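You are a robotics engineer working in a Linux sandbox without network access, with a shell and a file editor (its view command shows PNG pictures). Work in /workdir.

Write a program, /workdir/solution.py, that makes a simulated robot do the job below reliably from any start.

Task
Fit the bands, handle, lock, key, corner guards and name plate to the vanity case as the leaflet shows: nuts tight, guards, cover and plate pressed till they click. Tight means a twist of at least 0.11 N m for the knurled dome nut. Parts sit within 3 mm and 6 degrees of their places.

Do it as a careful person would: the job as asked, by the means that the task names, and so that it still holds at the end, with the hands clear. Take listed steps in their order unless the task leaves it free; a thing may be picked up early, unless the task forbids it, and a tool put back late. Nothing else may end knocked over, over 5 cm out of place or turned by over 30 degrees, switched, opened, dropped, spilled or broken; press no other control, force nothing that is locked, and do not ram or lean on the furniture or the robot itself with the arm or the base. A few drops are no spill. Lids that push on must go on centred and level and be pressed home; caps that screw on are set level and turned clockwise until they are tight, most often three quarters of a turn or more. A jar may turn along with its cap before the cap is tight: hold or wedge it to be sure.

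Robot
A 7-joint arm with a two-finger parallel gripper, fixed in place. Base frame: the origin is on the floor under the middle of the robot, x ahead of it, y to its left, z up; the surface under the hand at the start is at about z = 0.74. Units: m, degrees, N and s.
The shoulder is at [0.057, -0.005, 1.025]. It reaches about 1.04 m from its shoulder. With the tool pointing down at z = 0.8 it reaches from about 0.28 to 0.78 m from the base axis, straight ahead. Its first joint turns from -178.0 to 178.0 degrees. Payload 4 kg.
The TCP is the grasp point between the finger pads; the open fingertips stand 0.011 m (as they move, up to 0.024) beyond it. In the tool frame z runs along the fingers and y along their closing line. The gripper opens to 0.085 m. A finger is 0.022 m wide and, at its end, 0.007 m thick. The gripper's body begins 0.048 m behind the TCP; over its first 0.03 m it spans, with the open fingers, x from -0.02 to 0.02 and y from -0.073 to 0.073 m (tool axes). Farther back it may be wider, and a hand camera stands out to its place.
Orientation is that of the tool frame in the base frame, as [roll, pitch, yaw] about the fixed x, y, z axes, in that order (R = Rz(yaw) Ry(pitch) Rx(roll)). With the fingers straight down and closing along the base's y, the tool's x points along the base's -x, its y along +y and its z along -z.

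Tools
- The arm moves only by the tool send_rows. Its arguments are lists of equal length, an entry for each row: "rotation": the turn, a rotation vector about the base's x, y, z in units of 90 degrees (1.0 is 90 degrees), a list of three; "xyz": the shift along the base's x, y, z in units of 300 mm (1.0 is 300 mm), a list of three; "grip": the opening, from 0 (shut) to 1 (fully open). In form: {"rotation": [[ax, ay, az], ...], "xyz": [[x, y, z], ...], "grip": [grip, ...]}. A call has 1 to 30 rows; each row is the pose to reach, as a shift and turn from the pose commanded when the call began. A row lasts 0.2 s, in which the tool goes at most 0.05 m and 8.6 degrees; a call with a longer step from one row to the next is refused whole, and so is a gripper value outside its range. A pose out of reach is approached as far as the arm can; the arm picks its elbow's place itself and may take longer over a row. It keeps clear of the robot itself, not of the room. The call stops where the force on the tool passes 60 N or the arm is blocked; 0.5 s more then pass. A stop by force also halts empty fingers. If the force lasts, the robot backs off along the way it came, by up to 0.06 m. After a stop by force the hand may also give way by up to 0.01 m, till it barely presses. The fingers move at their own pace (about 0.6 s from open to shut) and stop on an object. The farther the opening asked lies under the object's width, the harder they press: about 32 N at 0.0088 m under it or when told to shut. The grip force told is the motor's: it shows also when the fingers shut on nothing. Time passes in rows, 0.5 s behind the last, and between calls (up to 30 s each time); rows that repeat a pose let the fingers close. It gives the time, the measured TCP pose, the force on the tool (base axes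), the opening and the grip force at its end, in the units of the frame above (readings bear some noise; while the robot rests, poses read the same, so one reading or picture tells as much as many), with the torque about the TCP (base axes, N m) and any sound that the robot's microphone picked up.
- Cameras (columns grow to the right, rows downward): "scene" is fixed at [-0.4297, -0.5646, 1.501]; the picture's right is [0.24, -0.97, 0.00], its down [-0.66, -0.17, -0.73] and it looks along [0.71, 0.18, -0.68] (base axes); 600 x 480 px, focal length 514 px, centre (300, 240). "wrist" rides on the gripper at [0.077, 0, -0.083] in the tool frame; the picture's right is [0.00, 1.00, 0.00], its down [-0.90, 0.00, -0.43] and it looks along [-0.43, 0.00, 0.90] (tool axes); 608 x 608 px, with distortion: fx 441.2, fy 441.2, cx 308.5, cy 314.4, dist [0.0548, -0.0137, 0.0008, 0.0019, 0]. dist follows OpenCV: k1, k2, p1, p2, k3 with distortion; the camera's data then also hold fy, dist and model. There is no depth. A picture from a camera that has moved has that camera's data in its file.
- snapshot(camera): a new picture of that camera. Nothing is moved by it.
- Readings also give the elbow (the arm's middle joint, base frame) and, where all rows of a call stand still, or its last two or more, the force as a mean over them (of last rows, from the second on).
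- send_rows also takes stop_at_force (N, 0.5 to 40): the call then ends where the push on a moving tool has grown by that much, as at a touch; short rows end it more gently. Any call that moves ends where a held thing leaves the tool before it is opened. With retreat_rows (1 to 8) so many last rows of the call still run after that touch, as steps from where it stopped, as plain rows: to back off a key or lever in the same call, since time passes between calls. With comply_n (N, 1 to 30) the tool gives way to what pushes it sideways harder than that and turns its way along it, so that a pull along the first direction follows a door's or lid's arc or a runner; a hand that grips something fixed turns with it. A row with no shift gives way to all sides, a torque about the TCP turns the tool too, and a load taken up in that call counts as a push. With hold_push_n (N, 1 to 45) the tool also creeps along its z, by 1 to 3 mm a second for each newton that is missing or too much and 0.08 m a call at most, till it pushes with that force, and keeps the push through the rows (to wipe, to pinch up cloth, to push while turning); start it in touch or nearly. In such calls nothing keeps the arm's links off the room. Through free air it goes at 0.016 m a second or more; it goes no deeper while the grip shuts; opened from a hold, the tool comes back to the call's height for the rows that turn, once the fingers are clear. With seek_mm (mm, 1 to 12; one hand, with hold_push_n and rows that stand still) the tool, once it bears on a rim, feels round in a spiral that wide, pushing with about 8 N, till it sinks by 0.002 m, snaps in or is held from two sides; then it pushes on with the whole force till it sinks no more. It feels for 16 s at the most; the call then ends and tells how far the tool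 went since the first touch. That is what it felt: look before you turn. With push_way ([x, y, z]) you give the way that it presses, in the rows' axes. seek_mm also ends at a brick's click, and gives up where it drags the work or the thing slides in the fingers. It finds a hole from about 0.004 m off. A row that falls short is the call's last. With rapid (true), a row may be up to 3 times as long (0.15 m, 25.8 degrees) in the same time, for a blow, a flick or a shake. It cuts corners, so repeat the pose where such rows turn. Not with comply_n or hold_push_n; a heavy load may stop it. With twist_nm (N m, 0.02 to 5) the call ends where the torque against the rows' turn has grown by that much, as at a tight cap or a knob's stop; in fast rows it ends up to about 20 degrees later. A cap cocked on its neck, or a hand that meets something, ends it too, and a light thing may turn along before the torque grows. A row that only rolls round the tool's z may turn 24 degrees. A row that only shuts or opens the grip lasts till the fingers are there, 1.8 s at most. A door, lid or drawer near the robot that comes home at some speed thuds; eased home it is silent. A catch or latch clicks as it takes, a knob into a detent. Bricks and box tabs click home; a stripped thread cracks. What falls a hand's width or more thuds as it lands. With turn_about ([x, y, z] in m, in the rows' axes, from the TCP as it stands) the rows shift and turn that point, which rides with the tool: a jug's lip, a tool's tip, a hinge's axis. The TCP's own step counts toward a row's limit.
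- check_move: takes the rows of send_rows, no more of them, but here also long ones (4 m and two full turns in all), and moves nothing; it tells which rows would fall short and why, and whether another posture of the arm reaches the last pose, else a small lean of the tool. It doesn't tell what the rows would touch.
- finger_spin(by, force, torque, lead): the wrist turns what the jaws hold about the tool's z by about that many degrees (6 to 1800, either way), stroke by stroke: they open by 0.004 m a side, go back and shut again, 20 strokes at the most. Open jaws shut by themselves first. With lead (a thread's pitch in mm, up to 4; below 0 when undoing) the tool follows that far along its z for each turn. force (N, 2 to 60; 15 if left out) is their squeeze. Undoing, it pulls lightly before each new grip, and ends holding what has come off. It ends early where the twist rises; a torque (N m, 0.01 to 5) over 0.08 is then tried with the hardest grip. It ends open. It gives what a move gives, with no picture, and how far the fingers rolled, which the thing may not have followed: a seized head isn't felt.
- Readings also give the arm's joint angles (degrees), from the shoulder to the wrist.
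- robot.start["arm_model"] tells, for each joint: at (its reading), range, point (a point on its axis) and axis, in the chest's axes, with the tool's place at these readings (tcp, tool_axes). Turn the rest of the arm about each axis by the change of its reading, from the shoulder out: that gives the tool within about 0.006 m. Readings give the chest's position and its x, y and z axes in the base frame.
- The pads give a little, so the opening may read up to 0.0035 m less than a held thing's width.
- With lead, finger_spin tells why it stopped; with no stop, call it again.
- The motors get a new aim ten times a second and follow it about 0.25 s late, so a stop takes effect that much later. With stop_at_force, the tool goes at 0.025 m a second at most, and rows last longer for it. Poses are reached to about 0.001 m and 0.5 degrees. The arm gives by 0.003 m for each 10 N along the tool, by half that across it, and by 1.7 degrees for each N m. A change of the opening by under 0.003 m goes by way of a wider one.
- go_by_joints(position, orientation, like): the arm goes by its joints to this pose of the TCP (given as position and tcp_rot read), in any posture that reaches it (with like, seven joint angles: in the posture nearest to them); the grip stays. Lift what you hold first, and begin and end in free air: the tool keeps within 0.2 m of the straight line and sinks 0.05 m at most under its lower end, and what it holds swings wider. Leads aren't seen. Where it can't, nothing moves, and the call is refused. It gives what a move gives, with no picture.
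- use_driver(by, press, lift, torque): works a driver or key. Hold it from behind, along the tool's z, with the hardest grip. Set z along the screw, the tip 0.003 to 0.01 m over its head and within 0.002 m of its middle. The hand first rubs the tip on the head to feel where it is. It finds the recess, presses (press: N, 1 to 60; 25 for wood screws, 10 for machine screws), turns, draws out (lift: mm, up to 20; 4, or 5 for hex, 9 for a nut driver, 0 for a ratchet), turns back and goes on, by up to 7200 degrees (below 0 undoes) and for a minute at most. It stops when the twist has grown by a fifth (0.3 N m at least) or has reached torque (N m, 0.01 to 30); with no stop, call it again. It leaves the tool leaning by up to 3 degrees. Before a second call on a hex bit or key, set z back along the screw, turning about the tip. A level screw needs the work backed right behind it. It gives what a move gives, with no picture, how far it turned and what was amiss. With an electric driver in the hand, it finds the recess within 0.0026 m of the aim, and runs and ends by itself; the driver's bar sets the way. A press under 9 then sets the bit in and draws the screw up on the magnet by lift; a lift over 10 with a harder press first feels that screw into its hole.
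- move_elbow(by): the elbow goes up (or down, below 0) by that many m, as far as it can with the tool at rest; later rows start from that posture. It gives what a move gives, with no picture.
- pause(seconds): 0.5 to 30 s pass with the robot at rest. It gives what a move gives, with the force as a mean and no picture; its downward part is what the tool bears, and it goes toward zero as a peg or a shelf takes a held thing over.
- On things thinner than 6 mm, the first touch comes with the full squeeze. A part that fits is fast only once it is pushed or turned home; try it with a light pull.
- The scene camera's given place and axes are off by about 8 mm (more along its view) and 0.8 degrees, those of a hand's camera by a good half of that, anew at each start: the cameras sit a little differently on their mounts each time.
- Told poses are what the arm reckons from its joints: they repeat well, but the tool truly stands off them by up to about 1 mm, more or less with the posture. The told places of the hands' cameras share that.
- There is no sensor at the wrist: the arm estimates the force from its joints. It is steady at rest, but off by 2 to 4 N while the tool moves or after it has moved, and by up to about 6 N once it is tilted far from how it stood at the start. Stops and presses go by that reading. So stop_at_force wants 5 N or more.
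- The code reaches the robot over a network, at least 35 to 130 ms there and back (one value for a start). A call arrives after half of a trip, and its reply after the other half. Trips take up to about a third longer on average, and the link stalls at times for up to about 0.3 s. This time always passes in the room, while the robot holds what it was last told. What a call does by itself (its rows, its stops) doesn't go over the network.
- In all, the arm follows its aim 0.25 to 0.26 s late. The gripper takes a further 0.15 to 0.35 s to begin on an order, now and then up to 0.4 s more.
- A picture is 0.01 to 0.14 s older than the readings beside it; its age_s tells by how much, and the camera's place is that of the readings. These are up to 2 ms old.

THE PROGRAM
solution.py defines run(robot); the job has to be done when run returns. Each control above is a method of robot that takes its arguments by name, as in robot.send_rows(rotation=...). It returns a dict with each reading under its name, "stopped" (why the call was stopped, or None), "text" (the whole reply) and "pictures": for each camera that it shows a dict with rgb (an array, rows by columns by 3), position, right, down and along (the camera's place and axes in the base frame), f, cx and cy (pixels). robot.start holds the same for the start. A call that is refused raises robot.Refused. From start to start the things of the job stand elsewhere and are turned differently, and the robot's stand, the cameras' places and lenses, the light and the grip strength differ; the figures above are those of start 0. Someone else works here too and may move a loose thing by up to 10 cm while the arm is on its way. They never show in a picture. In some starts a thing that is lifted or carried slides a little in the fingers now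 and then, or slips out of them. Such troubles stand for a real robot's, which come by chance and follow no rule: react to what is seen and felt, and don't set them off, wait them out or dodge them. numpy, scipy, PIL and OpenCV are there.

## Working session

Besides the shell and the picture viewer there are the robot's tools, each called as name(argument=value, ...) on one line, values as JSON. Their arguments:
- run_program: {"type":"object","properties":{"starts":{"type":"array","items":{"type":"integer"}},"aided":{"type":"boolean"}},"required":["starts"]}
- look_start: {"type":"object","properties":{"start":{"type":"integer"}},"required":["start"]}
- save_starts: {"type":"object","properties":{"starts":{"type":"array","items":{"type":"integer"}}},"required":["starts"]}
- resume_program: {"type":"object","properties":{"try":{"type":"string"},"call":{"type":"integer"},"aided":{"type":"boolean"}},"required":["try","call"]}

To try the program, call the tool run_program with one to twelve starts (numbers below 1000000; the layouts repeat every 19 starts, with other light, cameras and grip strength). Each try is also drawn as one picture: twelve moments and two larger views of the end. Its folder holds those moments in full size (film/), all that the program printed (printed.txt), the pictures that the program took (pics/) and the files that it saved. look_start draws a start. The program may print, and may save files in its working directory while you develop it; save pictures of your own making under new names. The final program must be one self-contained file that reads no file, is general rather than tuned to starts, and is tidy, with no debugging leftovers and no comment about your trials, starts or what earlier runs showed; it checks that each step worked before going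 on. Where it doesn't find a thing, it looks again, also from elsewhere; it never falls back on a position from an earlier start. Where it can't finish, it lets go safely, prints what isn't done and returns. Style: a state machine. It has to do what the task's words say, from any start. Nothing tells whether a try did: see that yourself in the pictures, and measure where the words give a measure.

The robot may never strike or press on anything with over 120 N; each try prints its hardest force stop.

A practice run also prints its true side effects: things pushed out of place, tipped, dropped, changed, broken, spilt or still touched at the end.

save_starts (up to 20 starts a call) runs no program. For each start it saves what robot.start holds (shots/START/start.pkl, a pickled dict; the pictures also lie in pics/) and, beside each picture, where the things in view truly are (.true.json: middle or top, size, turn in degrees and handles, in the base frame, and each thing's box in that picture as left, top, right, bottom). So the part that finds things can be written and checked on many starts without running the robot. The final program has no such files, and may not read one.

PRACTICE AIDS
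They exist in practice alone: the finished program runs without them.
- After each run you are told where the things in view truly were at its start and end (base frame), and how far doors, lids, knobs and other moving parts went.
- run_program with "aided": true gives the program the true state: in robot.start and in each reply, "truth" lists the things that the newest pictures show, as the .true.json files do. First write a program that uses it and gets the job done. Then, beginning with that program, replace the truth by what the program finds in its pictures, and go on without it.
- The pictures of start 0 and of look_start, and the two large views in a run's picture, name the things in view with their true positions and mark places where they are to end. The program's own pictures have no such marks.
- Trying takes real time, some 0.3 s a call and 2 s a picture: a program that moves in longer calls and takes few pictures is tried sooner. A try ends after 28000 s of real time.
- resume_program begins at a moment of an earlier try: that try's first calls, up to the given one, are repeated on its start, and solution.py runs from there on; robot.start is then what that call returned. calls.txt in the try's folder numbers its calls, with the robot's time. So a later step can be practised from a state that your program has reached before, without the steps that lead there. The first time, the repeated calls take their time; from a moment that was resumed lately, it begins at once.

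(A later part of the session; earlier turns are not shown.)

View /workdir/pics/a.png

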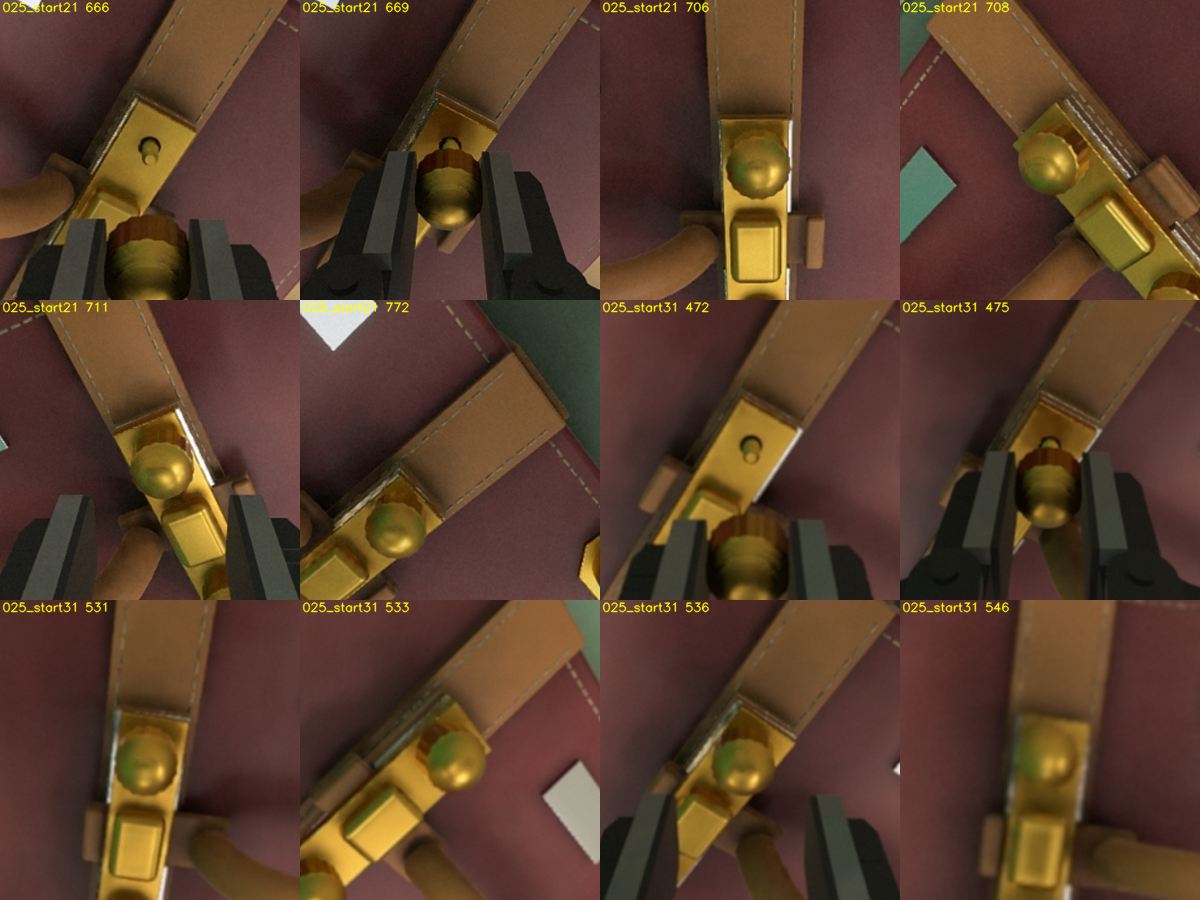

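```bash
cd /workdir && ls dev runs | tr '\n' ' '; grep -n "twist_nm\|finger_spin" dev/*.py runs/*/solution.py | cut -c1-220 | head -30; grep -h "twist\|finger_spin" runs/01*/log.txt runs/01*/printed.txt | cut -c1-260 | head -50
```

```text
dev: G.sh L.sh arm0.py base0.py build.sh cal006.pkl chaos.sh cr.py crops.py drops.py e1.py e2.py e3.py hooks.py lib.py mont.py replay.py resume.py sh2.py shots.py story.py sub.py sum.sh t1.py t10.py t11.py t12.py t13.py t14.py t15.py t16.py t17.py t18.py t19.py t2.py t20.py t21.py t22.py t23.py t24.py t25.py t26.py t27.py t28.py t29.py t3.py t30.py t31.py t32.py t33.py t34.py t35.py t36.py t37.py t38.py t39.py t4.py t40.py t41.py t42.py t43.py t44.py t45.py t46.py t47.py t5.py t6.py t7.py t8.py t9.py tr.py util.py x1.py x_chaos.py x_lock.py x_noguards.py  runs: 002_start6 003_start6 004_start6 005_start6 006_start0 006_start1 006_start3 006_start6 007_start0 007_start6 008_start0 008_start6 009_start0 009_start6 010_start6 011_start6 012_start6 013_start6 014_start6 015_start6 016_start6 017_start6 018_start0 018_start3 018_start6 019_start0 019_start1 019_start10 019_start13 019_start2 019_start3 019_start4 019_start5 019_start7 019_start9 020_start0 020_start1 020_start10 020_start13 020_start2 020_start3 020_start4 020_start9 021_start10 021_start11 021_start12 021_start13 021_start14 021_start15 021_start16 021_start18 021_start5 021_start6 021_start7 021_start8 022_start0 022_start1 022_start10 022_start12 022_start13 022_start17 022_start18 022_start2 022_start3 022_start4 022_start5 022_start9 023_start0 023_start14 023_start6 024_start1 024_start17 024_start3 024_start4 024_start9 025_start19 025_start20 025_start21 025_start22 025_start23 025_start24 025_start28 025_start29 025_start31 025_start32 025_start36 025_start37 runs/007_start0/solution.py:1581: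            arm.reading = arm.robot.finger_spin(by=50, torque=0.15, lead=0.8)
runs/007_start6/solution.py:1581:            arm.reading = arm.robot.finger_spin(by=50, torque=0.15, lead=0.8)
runs/008_start0/solution.py:1605:            arm.note(arm.robot.finger_spin(by=50, torque=0.15, lead=0.8))
runs/008_start6/solution.py:1605:            arm.note(arm.robot.finger_spin(by=50, torque=0.15, lead=0.8))
runs/009_start0/solution.py:1607:            arm.note(arm.robot.finger_spin(by=50, torque=0.15, lead=0.8))
runs/009_start6/solution.py:1607:            arm.note(arm.robot.finger_spin(by=50, torque=0.15, lead=0.8))
runs/010_start6/solution.py:1607:            arm.note(arm.robot.finger_spin(by=50, torque=0.15, lead=0.8))
runs/010_start6/solution.py:1735:        arm.note(arm.robot.finger_spin(by=360, torque=0.15, lead=1.0)); nut(k)
runs/011_start6/solution.py:1607:            arm.note(arm.robot.finger_spin(by=50, torque=0.15, lead=0.8))
runs/011_start6/solution.py:1750:        arm.note(arm.robot.finger_spin(by=60, torque=0.16, lead=0.8)); nut(k)
runs/012_start6/solution.py:1607:            arm.note(arm.robot.finger_spin(by=50, torque=0.15, lead=0.8))
runs/012_start6/solution.py:1739:        rows([(A @ turn("z", a), w) for a in (10, 20, 30, 40, 50, 60)], twist_nm=tw); nut((w, tw))
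runs/012_start6/solution.py:1743:        arm.note(arm.robot.finger_spin(by=60, torque=0.16, lead=0.8, force=f)); nut(f)
runs/013_start6/solution.py:1607:            arm.note(arm.robot.finger_spin(by=50, torque=0.15, lead=0.8))
runs/014_start6/solution.py:1607:            arm.note(arm.robot.finger_spin(by=50, torque=0.15, lead=0.8))
runs/014_start6/solution.py:1746:                ok = rows([(A @ turn("z", a), w) for a in (5, 10, 15, 20, 25, 30)], twist_nm=tw)
runs/015_start6/solution.py:1607:            arm.note(arm.robot.finger_spin(by=50, torque=0.15, lead=0.8))
runs/016_start6/solution.py:1607:            arm.note(arm.robot.finger_spin(by=50, torque=0.15, lead=0.8))
runs/017_start6/solution.py:1607:            arm.note(arm.robot.finger_spin(by=50, torque=0.15, lead=0.8))
4 463s    . finger_spin 0 {'by': 360, 'torque': 0.15, 'lead': 1.0} w28.1 F [ 0.   0.6 -0.4] Mz -0.050 z873.9 q 5,28,60,121,-33,48,-121  fingers rolled=360.0 strokes=3
6 494s    . finger_spin 0 {'by': 360, 'torque': 0.15, 'lead': 1.0} w28.1 F [-0.5  0.8  1.6] Mz -0.020 z873.9 q 5,28,60,121,-33,48,-121  fingers rolled=360.0 strokes=3
8 525s    . finger_spin 0 {'by': 360, 'torque': 0.15, 'lead': 1.0} w28.1 F [ 1.5  0.  -1.4] Mz -0.080 z873.9 q 5,28,60,121,-33,48,-121  fingers rolled=360.0 strokes=3
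10 557s    . finger_spin 0 {'by': 360, 'torque': 0.15, 'lead': 1.0} w27.5 F [0.3 0.6 0.5] Mz 0.030 z873.4 q 5,27,59,121,-33,48,-120  fingers rolled=360.0 strokes=3
12 588s    . finger_spin 0 {'by': 360, 'torque': 0.15, 'lead': 1.0} w27.5 F [0.5 0.4 0.9] Mz 0.090 z873.3 q 5,27,59,121,-33,48,-120  fingers rolled=360.0 strokes=3
14 606s    . finger_spin 0 {'by': 360, 'torque': 0.15, 'lead': 1.0} w0.0 F [-0.4  2.   0.2] Mz -0.010 z880.6 q -16,19,27,120,-13,42,-22  shut on nothing fingers rolled=60.0 strokes=1
43 574s    . finger_spin 0 {'by': 60, 'torque': 0.16, 'lead': 0.8} w28.1 F [0.8 0.7 0.4] Mz -0.100 z867.9 q -40,20,-2,119,1,40,5  fingers rolled=60.0 strokes=1
46 584s    . finger_spin 0 {'by': 60, 'torque': 0.16, 'lead': 0.8} w28.1 F [-0.1 -0.3 -0.9] Mz -0.020 z868.1 q -35,20,2,120,-1,39,8  fingers rolled=60.0 strokes=1
49 594s    . finger_spin 0 {'by': 60, 'torque': 0.16, 'lead': 0.8} w28.1 F [-0.5 -0.2 -0.6] Mz -0.050 z867.6 q -32,20,6,120,-3,39,11  fingers rolled=60.0 strokes=1
52 603s    . finger_spin 0 {'by': 60, 'torque': 0.16, 'lead': 0.8} w28.1 F [ 0.6 -0.8  0. ] Mz 0.020 z868.5 q -32,20,7,120,-3,40,11  fingers rolled=60.0 strokes=1
3 562s    . send_rows 6 {'twist_nm': 0.03} w18.0 F [ 0.6  2.9 -1.7] Mz 0.030 z867.5 q -48,21,-13,119,6,40,0 
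8 569s    . send_rows 6 {'twist_nm': 0.06} w17.7 F [ 1.3  1.5 -1.3] Mz -0.040 z868.6 q -47,21,-12,119,7,40,0 
13 575s    . send_rows 6 {'twist_nm': 0.1} w17.7 F [ 1.8  1.9 -1.4] Mz -0.010 z868.5 q -47,20,-12,119,7,40,0 
18 582s    . send_rows 6 {'twist_nm': 0.1} w17.7 F [ 1.4  1.8 -0.5] Mz 0.010 z868.3 q -46,21,-11,119,7,40,0 
23 589s    . send_rows 6 {'twist_nm': 0.1} w18.0 F [-0.8  2.5 -1.2] Mz -0.100 z868.5 q -47,21,-12,119,7,41,1 in row 6: the torque grew by the amount asked; the commanded p
28 599s    . send_rows 6 {'twist_nm': 0.05} w17.7 F [0.2 0.8 0.2] Mz -0.080 z867.5 q -54,22,-20,119,11,40,35 in row 4: the torque grew by the amount asked; the commanded p
33 604s    . send_rows 6 {'twist_nm': 0.1} w17.7 F [-1.2  3.7  1.2] Mz -0.020 z867.8 q -45,20,-8,119,5,40,1 
38 611s    . send_rows 6 {'twist_nm': 0.1} w17.7 F [ 0.3  2.5 -1. ] Mz 0.060 z867.8 q -45,21,-9,119,5,40,1 
43 618s    . send_rows 6 {'twist_nm': 0.15} w17.7 F [ 0.6  2.2 -1.1] Mz -0.130 z867.9 q -44,20,-8,119,5,40,1 
48 626s    . send_rows 6 {'twist_nm': 0.15} w18.0 F [ 0.6  3.4 -0.7] Mz -0.080 z867.9 q -44,20,-8,119,5,40,1 
53 634s    . send_rows 6 {'twist_nm': 0.2} w18.0 F [ 0.4  3.  -1.8] Mz -0.090 z867.6 q -44,20,-9,119,5,40,1 
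58 640s    . send_rows 6 {'twist_nm': 0.2} w18.0 F [1.3 3.8 1.1] Mz -0.090 z868.0 q -45,20,-9,119,5,40,1 
63 647s    . send_rows 6 {'twist_nm': 0.3} w18.0 F [ 2.1  3.3 -0.1] Mz -0.110 z868.0 q -45,20,-9,119,5,40,1 
68 654s    . send_rows 6 {'twist_nm': 0.4} w17.7 F [ 0.   4.2 -0.2] Mz 0.150 z868.2 q -45,20,-9,119,5,40,2 
73 661s    . send_rows 6 {'twist_nm': 0.7} w17.7 F [ 0.4  2.3 -1.5] Mz 0.140 z868.2 q -45,20,-9,119,5,40,1 
77 673s    . finger_spin 0 {'by': 60, 'torque': 0.16, 'lead': 0.8, 'force': 40} w28.1 F [-1.6  0.4 -0.4] Mz 0.000 z868.2 q -37,20,0,120,0,40,7  fingers rolled=60.0 strokes=1
80 683s    . finger_spin 0 {'by': 60, 'torque': 0.16, 'lead': 0.8, 'force': 60} w28.1 F [-0.9  0.1  0.1] Mz -0.010 z868.0 q -33,20,5,120,-2,39,10  fingers rolled=60.0 strokes=1
7 574s    . send_rows 6 {'twist_nm': 0.03} w23.1 F [ 0.8  1.5 -0.7] Mz -0.150 z868.3 q -56,22,-23,119,13,41,31 in row 6: the torque grew by the amount asked; the commanded p
9 578s    . send_rows 6 {'twist_nm': 0.03} w23.1 F [ 0.1  0.4 -0.7] Mz -0.040 z867.9 q -58,23,-26,119,15,41,43 in row 3: the torque grew by the amount asked; the commanded p
11 582s    . send_rows 6 {'twist_nm': 0.03} w23.1 F [-1.   0.2  0.1] Mz -0.010 z867.6 q -54,22,-20,119,11,40,25 
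13 585s    . send_rows 6 {'twist_nm': 0.03} w23.1 F [-0.2 -0.4 -0.6] Mz -0.140 z868.6 q -57,22,-24,119,14,41,43 in row 4: the torque grew by the amount asked; the commanded p
15 589s    . send_rows 6 {'twist_nm': 0.03} w23.1 F [-0.3  2.1 -1.8] Mz -0.120 z867.5 q -54,22,-21,119,12,41,33 in row 6: the torque grew by the amount asked; the commanded p
17 592s    . send_rows 6 {'twist_nm': 0.06} w23.1 F [ 0.7 -0.7 -0.5] Mz 0.030 z867.9 q -55,22,-22,119,13,41,40 in row 4: the torque grew by the amount asked; the commanded p
19 596s    . send_rows 6 {'twist_nm': 0.06} w23.1 F [ 0.8  1.1 -0.7] Mz 0.040 z867.6 q -51,21,-17,119,10,40,26 
21 600s    . send_rows 6 {'twist_nm': 0.06} w23.1 F [0.7 0.3 0.1] Mz 0.050 z868.3 q -50,21,-16,119,9,40,27 
23 604s    . send_rows 6 {'twist_nm': 0.06} w23.1 F [ 0.  -0.2  1.2] Mz -0.150 z867.9 q -55,22,-22,119,13,41,42 in row 4: the torque grew by the amount asked; the commanded p
25 608s    . send_rows 6 {'twist_nm': 0.06} w23.1 F [ 1.2  0.6 -0.1] Mz -0.030 z868.1 q -51,21,-17,119,9,40,27 
27 612s    . send_rows 6 {'twist_nm': 0.1} w23.1 F [ 0.4 -0.3 -0.4] Mz -0.100 z867.7 q -50,21,-16,119,9,40,27 
29 616s    . send_rows 6 {'twist_nm': 0.1} w23.1 F [ 0.4  1.5 -1.1] Mz 0.050 z868.2 q -51,21,-17,119,10,40,27 
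31 620s    . send_rows 6 {'twist_nm': 0.1} w23.1 F [1.  1.3 0.3] Mz 0.020 z868.1 q -50,21,-16,119,9,41,27 
33 624s    . send_rows 6 {'twist_nm': 0.1} w23.1 F [-0.2  0.9 -0.9] Mz 0.100 z867.8 q -51,21,-17,119,10,40,26 
35 628s    . send_rows 6 {'twist_nm': 0.1} w23.1 F [1.3 0.6 0.4] Mz 0.010 z868.3 q -50,21,-16,119,9,40,27 
39 632s    . send_rows 6 {'twist_nm': 0.06} w17.7 F [ 0.   1.1 -0.3] Mz -0.090 z868.0 q -56,22,-23,119,13,41,52 in row 2: the torque grew by the amount asked; the commanded p
43 638s    . send_rows 6 {'twist_nm': 0.06} w17.7 F [0.1 0.  2.2] Mz 0.110 z868.0 q -56,22,-23,119,14,40,52 in row 2: the torque grew by the amount asked; the commanded p
47 644s    . send_rows 6 {'twist_nm': 0.06} w17.7 F [1.2 1.8 0.3] Mz -0.210 z868.0 q -52,21,-17,119,10,40,35 in row 6: the torque grew by the amount asked; the commanded p
51 649s    . send_rows 6 {'twist_nm': 0.06} w17.7 F [ 0.6  2.2 -0.3] Mz 0.000 z868.6 q -55,22,-23,119,13,40,53 in row 2: the torque grew by the amount asked; the commanded p
55 655s    . send_rows 6 {'twist_nm': 0.06} w17.7 F [ 0.5  0.3 -1. ] Mz 0.070 z868.3 q -55,22,-22,119,13,41,53 in row 2: the torque grew by the amount asked; the commanded p
59 660s    . send_rows 6 {'twist_nm': 0.1} w17.7 F [-0.5  1.5 -0.4] Mz 0.050 z868.3 q -55,22,-22,119,13,41,52 in row 2: the torque grew by the amount asked; the commanded p
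63 666s    . send_rows 6 {'twist_nm': 0.1} w17.7 F [1.9 0.2 0.6] Mz -0.060 z868.3 q -55,22,-22,119,13,41,52 in row 2: the torque grew by the amount asked; the commanded p
67 673s    . send_rows 6 {'twist_nm': 0.1} w17.7 F [-0.9  0.8  0.4] Mz 0.040 z868.2 q -49,21,-14,119,8,40,29 in row 6: the torque grew by the amount asked; the commanded p
```

```bash
cd /workdir && wc src/*.py && cat src/e_arm.py
```

```text
    98    307   2359 src/a_geom.py
   117    714   5512 src/b_shape.py
   189   1779  12027 src/c_parts.py
   364   2274  18316 src/d_view.py
   356   2103  16736 src/e_arm.py
   295   2260  16290 src/f_plan.py
   437   3129  25226 src/g_find.py
   646   3702  33525 src/h_job.py
  2502  16268 129991 total
# ---------------------------------------------------------------- the arm and what it may run into

SHOULDER = np.array([0.06, 0.0, 1.025])
UPPER_ARM, FOREARM, HAND_LENGTH = 0.4208, 0.3143, 0.3095
FULL_SPAN = np.array([[-172, -120, -1, 14, -165, 10, -171], [172, 120, 1, 144, 165, 116, 171]])     # of the joints
EASY_SPAN = np.array([[-168, -115, -1, 25, -140, 18, -160], [168, 115, 1, 140, 140, 112, 160]])     # for making plans
CAMERA_MOUNT = shift(0.077, 0, -0.083) @ turn("y", -25.47) @ turn("z", 90)
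WIDE_OPEN = 85.0
PAD_HALF_WIDTH, PAD_THICKNESS = 11.0, 6.7
GIVE = 0.3 * MM     # how far the arm yields to each newton along the tool
ROBOT_STAND = Shape([lathe([(65, -290), (65, 60)], sides=12), slab(200, 200, -330, -285)], spacing=10)


def joints_for(T, span=EASY_SPAN):
    """Joint angles with the elbow up for a pose of the tool, or None if they are not within the span."""
    wrist = T[:3, 3] - HAND_LENGTH * T[:3, 2] - SHOULDER
    d = np.linalg.norm(wrist)
    if d >= UPPER_ARM + FOREARM or np.hypot(*wrist[:2]) < (0.17 if span is EASY_SPAN else 0.14):
        return None
    q1 = heading(wrist)
    q2 = lean(wrist / d) - np.degrees(np.arccos((UPPER_ARM ** 2 - FOREARM ** 2 + d * d) / (2 * d * UPPER_ARM)))
    q4 = np.degrees(np.arccos((d * d - UPPER_ARM ** 2 - FOREARM ** 2) / (2 * UPPER_ARM * FOREARM)))
    forearm = turn("z", q1) @ turn("y", q2 + q4)
    hand = forearm[:3, :3].T @ T[:3, 2]
    q5, q6 = -heading(hand), lean(hand)
    flange = forearm @ turn("z", -q5) @ turn("y", q6)
    q = np.array([q1, q2, 0.0, q4, q5, q6, wrap(180 - heading(flange[:3, :3].T @ T[:3, 0]))])
    return q if np.all((span[0] < q) & (q < span[1])) else None


def tool_at(q):
    return (shift(*SHOULDER) @ turn("z", q[0]) @ turn("y", q[1]) @ shift(z=UPPER_ARM)
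            @ turn("z", -q[2]) @ turn("y", q[3]) @ shift(z=FOREARM)
            @ turn("z", -q[4]) @ turn("y", q[5]) @ shift(z=HAND_LENGTH) @ turn("z", 180 - q[6]))


def raised(T, z):
    """The pose lifted to at least z, and drawn in or out as far as the arm needs for that."""
    T = moved(T, UP * max(z - T[2, 3], 0))
    wrist = T[:3, 3] - HAND_LENGTH * T[:3, 2] - SHOULDER
    out = unit(wrist * (1, 1, 0))
    for step in sorted(np.arange(-0.2, 0.12, 0.01), key=abs):
        if joints_for(moved(T, step * out)) is not None:
            return moved(T, step * out)
    return None


def fingertip(opening):
    """How far the fingertips stand beyond the TCP (mm)."""
    return np.sqrt(57.15 ** 2 - (opening / 2 - 5.5) ** 2) - 32.95


def finger_boxes(opening):
    """Pad, finger and links of either side in the tool's frame, as rows of x0, x1, y0, y1, z0, z1 (mm)."""
    tip, pad = fingertip(opening), opening / 2
    side = np.array([[-PAD_HALF_WIDTH, PAD_HALF_WIDTH, pad, pad + PAD_THICKNESS, tip - 38, tip],
                     [-7.5, 7.5, pad + 6, pad + 13, tip - 45, tip - 5],
                     [-14.5, 14.5, pad, pad + 20, -60, tip - 33],
                     [-19.5, 19.5, pad, pad + 34, -60, tip - 44]])
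    return np.vstack([side, side[:, [0, 1, 3, 2, 4, 5]] * (1, 1, -1, -1, 1, 1)])


HAND_BOXES = np.array([[-23, 23, -76, 76, -105, -45],       # the gripper's body
                       [-42, 42, -45, 45, -150, -76],       # its housing
                       [-50, 50, -50, 50, -365, -135],      # the wrist
                       [55, 106, -20, 20, -125, -72],       # the camera
                       [0, 82, -50, 50, -190, -118]])       # its bracket


def hand_boxes(opening):
    return np.vstack([finger_boxes(opening), HAND_BOXES]) * MM


def corners_of(boxes):
    return boxes[:, list(itertools.product((0, 1), (2, 3), (4, 5)))].reshape(-1, 3)


def gap_to(boxes, points):
    """How far the nearest of the points is outside the boxes."""
    return np.maximum(boxes[:, None, ::2] - points, points - boxes[:, None, 1::2]).max(axis=2).min(initial=1.0)


@dataclass(eq=False)
class Thing:
    shape: Shape
    pose: np.ndarray

    @property
    def middle(self):
        return apply(self.pose, self.shape.middle)

    @property
    def solids(self):
        return [apply(self.pose, solid) for solid in self.shape.solids]

    @property
    def planes(self):
        back = inv(self.pose)
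        return [planes @ back for planes in self.shape.planes]


class Room:
    """The table and the things on it, as obstacles to the hand."""

    def __init__(self, table, things):
        self.table, self.things = table, things
        points = np.vstack([apply(thing.pose, thing.shape.point) for thing in things])
        self.points = points[np.unique(np.round(points / (2.5 * MM)), axis=0, return_index=True)[1]]
        self.blocks = np.array([planes for thing in things for planes in thing.planes if len(planes) == 6])

    def clearance(self, T, opening, load=None):
        """The least gap (mm) between the hand at T, with the corners of a load, and the obstacles."""
        boxes = hand_boxes(opening)
        if load is not None:
            boxes = np.vstack([boxes, np.c_[load.min(axis=0), load.max(axis=0)].ravel()])
        corners = apply(T, corners_of(boxes))
        least = min(corners[:, 2].min() - self.table, 0.05,
                    (self.blocks[..., :3] @ corners.T + self.blocks[..., 3:]).max(axis=1).min())
        if least > 0:
            points = apply(inv(T), self.points)
            near = (points > boxes[:, ::2].min(axis=0) - least) & (points < boxes[:, 1::2].max(axis=0) + least)
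            least = min(least, gap_to(boxes, points[near.all(axis=1)]))
        return least / MM

    def passable(self, path, opening, load, margin):
        """Whether a row of poses keeps the margin (mm), or near its ends not much less than they do."""
        ends = [(T, self.clearance(T, opening, load)) for T in (path[0], path[-1])]
        return all(self.clearance(T, opening, load)
                   >= min(margin, *(room - 0.3 * abs(room) + 4 * margin * gap(T, end)[0] for end, room in ends))
                   for T in path[1:-1])


def screens(things, eye, middle, radius):
    """The solids of the things that may hide from the eye what lies within the radius of the middle."""
    sight = middle - eye
    found = []
    for thing in things:
        share = np.clip((thing.middle - eye) @ sight / (sight @ sight), 0, 1)
        if np.linalg.norm(eye + share * sight - thing.middle) < thing.shape.radius + radius:
            found += thing.planes
    return found


class Setback(Exception):
    """A step has not worked out."""


def straight(A, B, step=0.02, degrees=5.0):
    distance, angle = gap(A, B)
    n = int(np.ceil(max(distance / step, angle / degrees, 1)))
    return [between(A, B, k / n) for k in range(n + 1)]


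def swing(q0, q1):
    n = int(np.abs(q1 - q0).max() / 2.5) + 1
    return [tool_at(q0 + (q1 - q0) * k / n) for k in range(n + 1)]


def drawn_in(q):
    """The posture next to this one in which the hand hangs down high over everything."""
    return np.array([q[0], 14, 0, 76, 0, 90, np.clip(q[6], *EASY_SPAN[:, 6])])


class Arm:
    def __init__(self, robot):
        self.robot = robot
        self.reading = robot.start
        self.aim, self.aim_age = self.pose, 3       # the commanded pose, and how many readings that rests on
        self.asked = WIDE_OPEN
        self.camera_error = np.eye(4)
        self.load = None                            # the corners of what is held, in the tool's frame
        self.clicks = 0

    @property
    def pose(self):
        return pose(Rotation.from_euler("xyz", self.reading["tcp_rot"], degrees=True).as_matrix(),
                    self.reading["position"])

    @property
    def joints(self):
        return np.array(self.reading["joint angles"], float)

    @property
    def opening(self):
        return float(np.clip(self.reading["gripper_width"] / MM, 0, WIDE_OPEN))

    @property
    def stopped(self):
        return self.reading["stopped"] or ""

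    def holds(self, width):
        """Whether the fingers have stopped on something about that wide (mm)."""
        return self.opening > self.asked + 0.4 * (width - self.asked) and abs(self.opening - width) < 5

    def note(self, reading, aim=None, tied=False):
        """Take a reply in. Where the robot has set its own aim, that is worked out from the readings.

        A hand that is tied to something fixed stands off its aim, so its readings tell nothing of that.
        """
        self.reading = reading
        self.clicks += any(sound in str(reading.get("heard", "")) for sound in ("click", "snap"))
        if aim is not None and not self.stopped and tied:
            self.aim = aim
        elif aim is None or self.stopped or gap(aim, self.pose)[0] > 2 * MM or gap(aim, self.pose)[1] > 1.5:
            self.aim, self.aim_age = self.pose, 0
        else:
            self.aim_age += 1
            self.aim = between(aim, self.pose, 1 / self.aim_age)
        if "left the tool" in self.stopped and self.load is not None:
            raise Setback("the part has slipped out of the fingers")
        return not self.stopped

    def follow(self, path, openings=None, tied=False, **options):
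        """Go through the poses; tell if nothing has stopped that."""
        openings = openings or [self.asked] * len(path)
        for first in range(0, len(path), 30):
            rows, grips = path[first:first + 30], openings[first:first + 30]
            reading = self.robot.send_rows(
                rotation=[(rotvec(T @ inv(self.aim)) / (np.pi / 2)).tolist() for T in rows],
                xyz=[((T[:3, 3] - self.aim[:3, 3]) / 0.3).tolist() for T in rows],
                grip=[grip / WIDE_OPEN for grip in grips], **options)
            self.asked = grips[-1]
            if not self.note(reading, None if "hold_push_n" in options else rows[-1], tied):
                return "left the tool" in self.stopped and self.follow(path[first:], openings[first:], tied, **options)
        return True

    def line(self, T, step=0.03):
        if not self.follow(straight(self.aim, T, step, 7.0)[1:]):
            raise Setback(self.stopped)

    def feel(self, T, force, step=0.002):
        """Creep toward a pose; tell if the hand has touched something on the way."""
        return not self.follow(straight(self.aim, T, step)[1:], stop_at_force=force)

    def push(self, force, roll=0, **options):
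        """Press downward, rolling by so many degrees meanwhile; give the pose that the tool got to."""
        angles = [0] * 4 + list(np.linspace(0, roll, int(np.ceil(roll / 8)) + 1)[1:])
        self.follow([self.aim @ turn("z", a) for a in angles], hold_push_n=force, push_way=[0, 0, -1], **options)
        reached = self.pose
        if not self.stopped:
            self.aim = moved(reached, -GIVE * max(self.reading["wrist_force"][2], 0) * UP)
            self.follow([reached], tied=True)
        return reached

    def grip(self, *openings):
        self.follow([self.aim] * len(openings), [float(np.clip(w, 0, WIDE_OPEN)) for w in openings], tied=True)

    def rest(self):
        self.note(self.robot.pause(seconds=0.5), None if self.stopped else self.aim, tied=True)

    def ratchet(self, strokes, degrees, opening):
        """Shut the fingers, roll clockwise, open them and roll back, so many times."""
        angles = np.linspace(0, degrees, 4)
        path = [self.aim @ turn("z", a) for a in (*angles, *angles[::-1])]
        if not self.follow(path * strokes, ([0.0] * 4 + [opening] * 4) * strokes, tied=True):
            raise Setback(self.stopped)

    def jump(self, T):
        """Swing the joints to a pose."""
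        q = joints_for(T, FULL_SPAN)
        try:
            self.aim_age = 10
            self.note(self.robot.go_by_joints(
                position=T[:3, 3].tolist(), like=q.tolist(),
                orientation=Rotation.from_matrix(T[:3, :3]).as_euler("xyz", degrees=True).tolist()), T)
        except self.robot.Refused:
            self.follow(swing(self.joints, q)[1:])
        if self.stopped:
            raise Setback(self.stopped)

    def _short_way(self, A, B, room, margin=10):
        """Whether the joints can follow the straight way between two poses, and nothing is in it."""
        path = straight(A, B)
        joints = [joints_for(T, FULL_SPAN) for T in path[1:]]
        if any(q is None for q in joints) or np.abs(np.diff(joints, axis=0)).max(initial=0) > 25:
            return False
        return room.passable(path, self.opening, self.load, margin)

    def _free_swing(self, q0, q1, room, margin=40):
        return room.passable(swing(q0, q1), self.opening, self.load, margin)

    def _ways_up(self, T, room):
        """Rows of poses that lead from T up into free air, the lowest first."""
        for height in (0.17, 0.23, 0.30):
            for margin, back in itertools.product((10, 1), (0, 0.05, 0.1)):
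                way = [T, T @ shift(z=-back), raised(T @ shift(z=-back), room.table + height)]
                if (way[-1] is not None and room.clearance(way[-1], self.opening, self.load) > 40
                        and all(gap(A, B)[0] < MM or self._short_way(A, B, room, margin) for A, B in zip(way, way[1:]))):
                    yield way
                    break

    def _way_out(self, T, room):
        """Poses that lead out of a tight spot: back along the fingers, and then along a random tree of swings."""
        chance = np.random.default_rng(0)
        for margin in (12, 3):
            starts = [T @ shift(z=-back) for back in (0, 0.03, 0.06)]
            starts = [joints_for(B, FULL_SPAN) for B in starts if self._short_way(T, B, room, 1)]
            tree = [[q] for q in starts or [self.joints]]
            for _ in range(400):
                way = tree[chance.integers(len(tree))]
                q = way[-1] + 0.15 * (drawn_in(way[-1]) - way[-1]) + chance.normal(0, 8, 7) * (1, 1, 0, 1, 2, 2, 3)
                if joints_for(tool_at(q), FULL_SPAN) is not None and self._free_swing(way[-1], q, room, margin):
                    tree.append(way := way + [q])
                    if room.clearance(tool_at(q), self.opening, self.load) > 40 and self._free_swing(q, drawn_in(q), room):
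                        return [T] + [B for q0, q1 in zip(way, way[1:]) for B in swing(q0, q1)]
        raise Setback("there is no free way for the hand")

    def _route(self, goal, room):
        """The way up from here, the poses to swing through, and the way down to the goal."""
        ups, downs = (list(self._ways_up(T, room)) for T in (self.aim, goal))
        for tight in (False, True):
            for ways, T in ((ups, self.aim), (downs, goal)):
                if tight or not ways:
                    ways.append(self._way_out(T, room))
            pairs = sorted(itertools.product(ups, downs), key=lambda pair: sum(way[-1][2, 3] for way in pair))
            for high, (up, down) in itertools.product(([], [0], [1], [0, 1]), pairs):
                ends = [joints_for(way[-1], FULL_SPAN) for way in (up, down)]
                route = [ends[0], *(drawn_in(ends[k]) for k in high), ends[1]]
                if all(self._free_swing(q0, q1, room) for q0, q1 in zip(route, route[1:])):
                    return up, [tool_at(q) for q in route[1:]], down[::-1]
        raise Setback("there is no free way for the hand")

    def _through(self, poses):
        path = [T for A, B in zip([self.aim, *poses], poses) if gap(A, B)[0] > 0.2 * MM or gap(A, B)[1] > 0.1
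                for T in straight(A, B, 0.03, 7.0)[1:]]
        if not self.follow(path):
            raise Setback(self.stopped)

    def travel(self, goal, room):
        """Bring the tool to a pose through free air."""
        q = joints_for(goal, FULL_SPAN)
        if q is None:
            raise Setback("the place is out of reach")
        for _ in range(2):
            down = [goal]
            if np.abs(q - self.joints).max() > 70 or not self._short_way(self.aim, goal, room):
                up, stops, down = self._route(goal, room)
                self._through(up)
                for T in stops:
                    self.jump(T)
            self._through(down)
            distance, angle = gap(self.pose, goal)
            if distance < 5 * MM and angle < 3:
                return
        raise Setback("the arm has fallen short of its aim")

    def look(self):
        """A new picture of the hand's camera, with the fingers left out."""
        view = View(self.robot.snapshot(camera="wrist")["pictures"]["wrist"])
        view.tool = pose((view.camera @ inv(CAMERA_MOUNT))[:3, :3], self.reading["position"])
        view.camera = view.tool @ CAMERA_MOUNT @ self.camera_error
        view.fingers = [apply(view.tool, box(*b) * MM) for b in finger_boxes(self.opening)]
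        view.open = view.whole & ~view.halo_of(view.fingers, 4)
        return view
```

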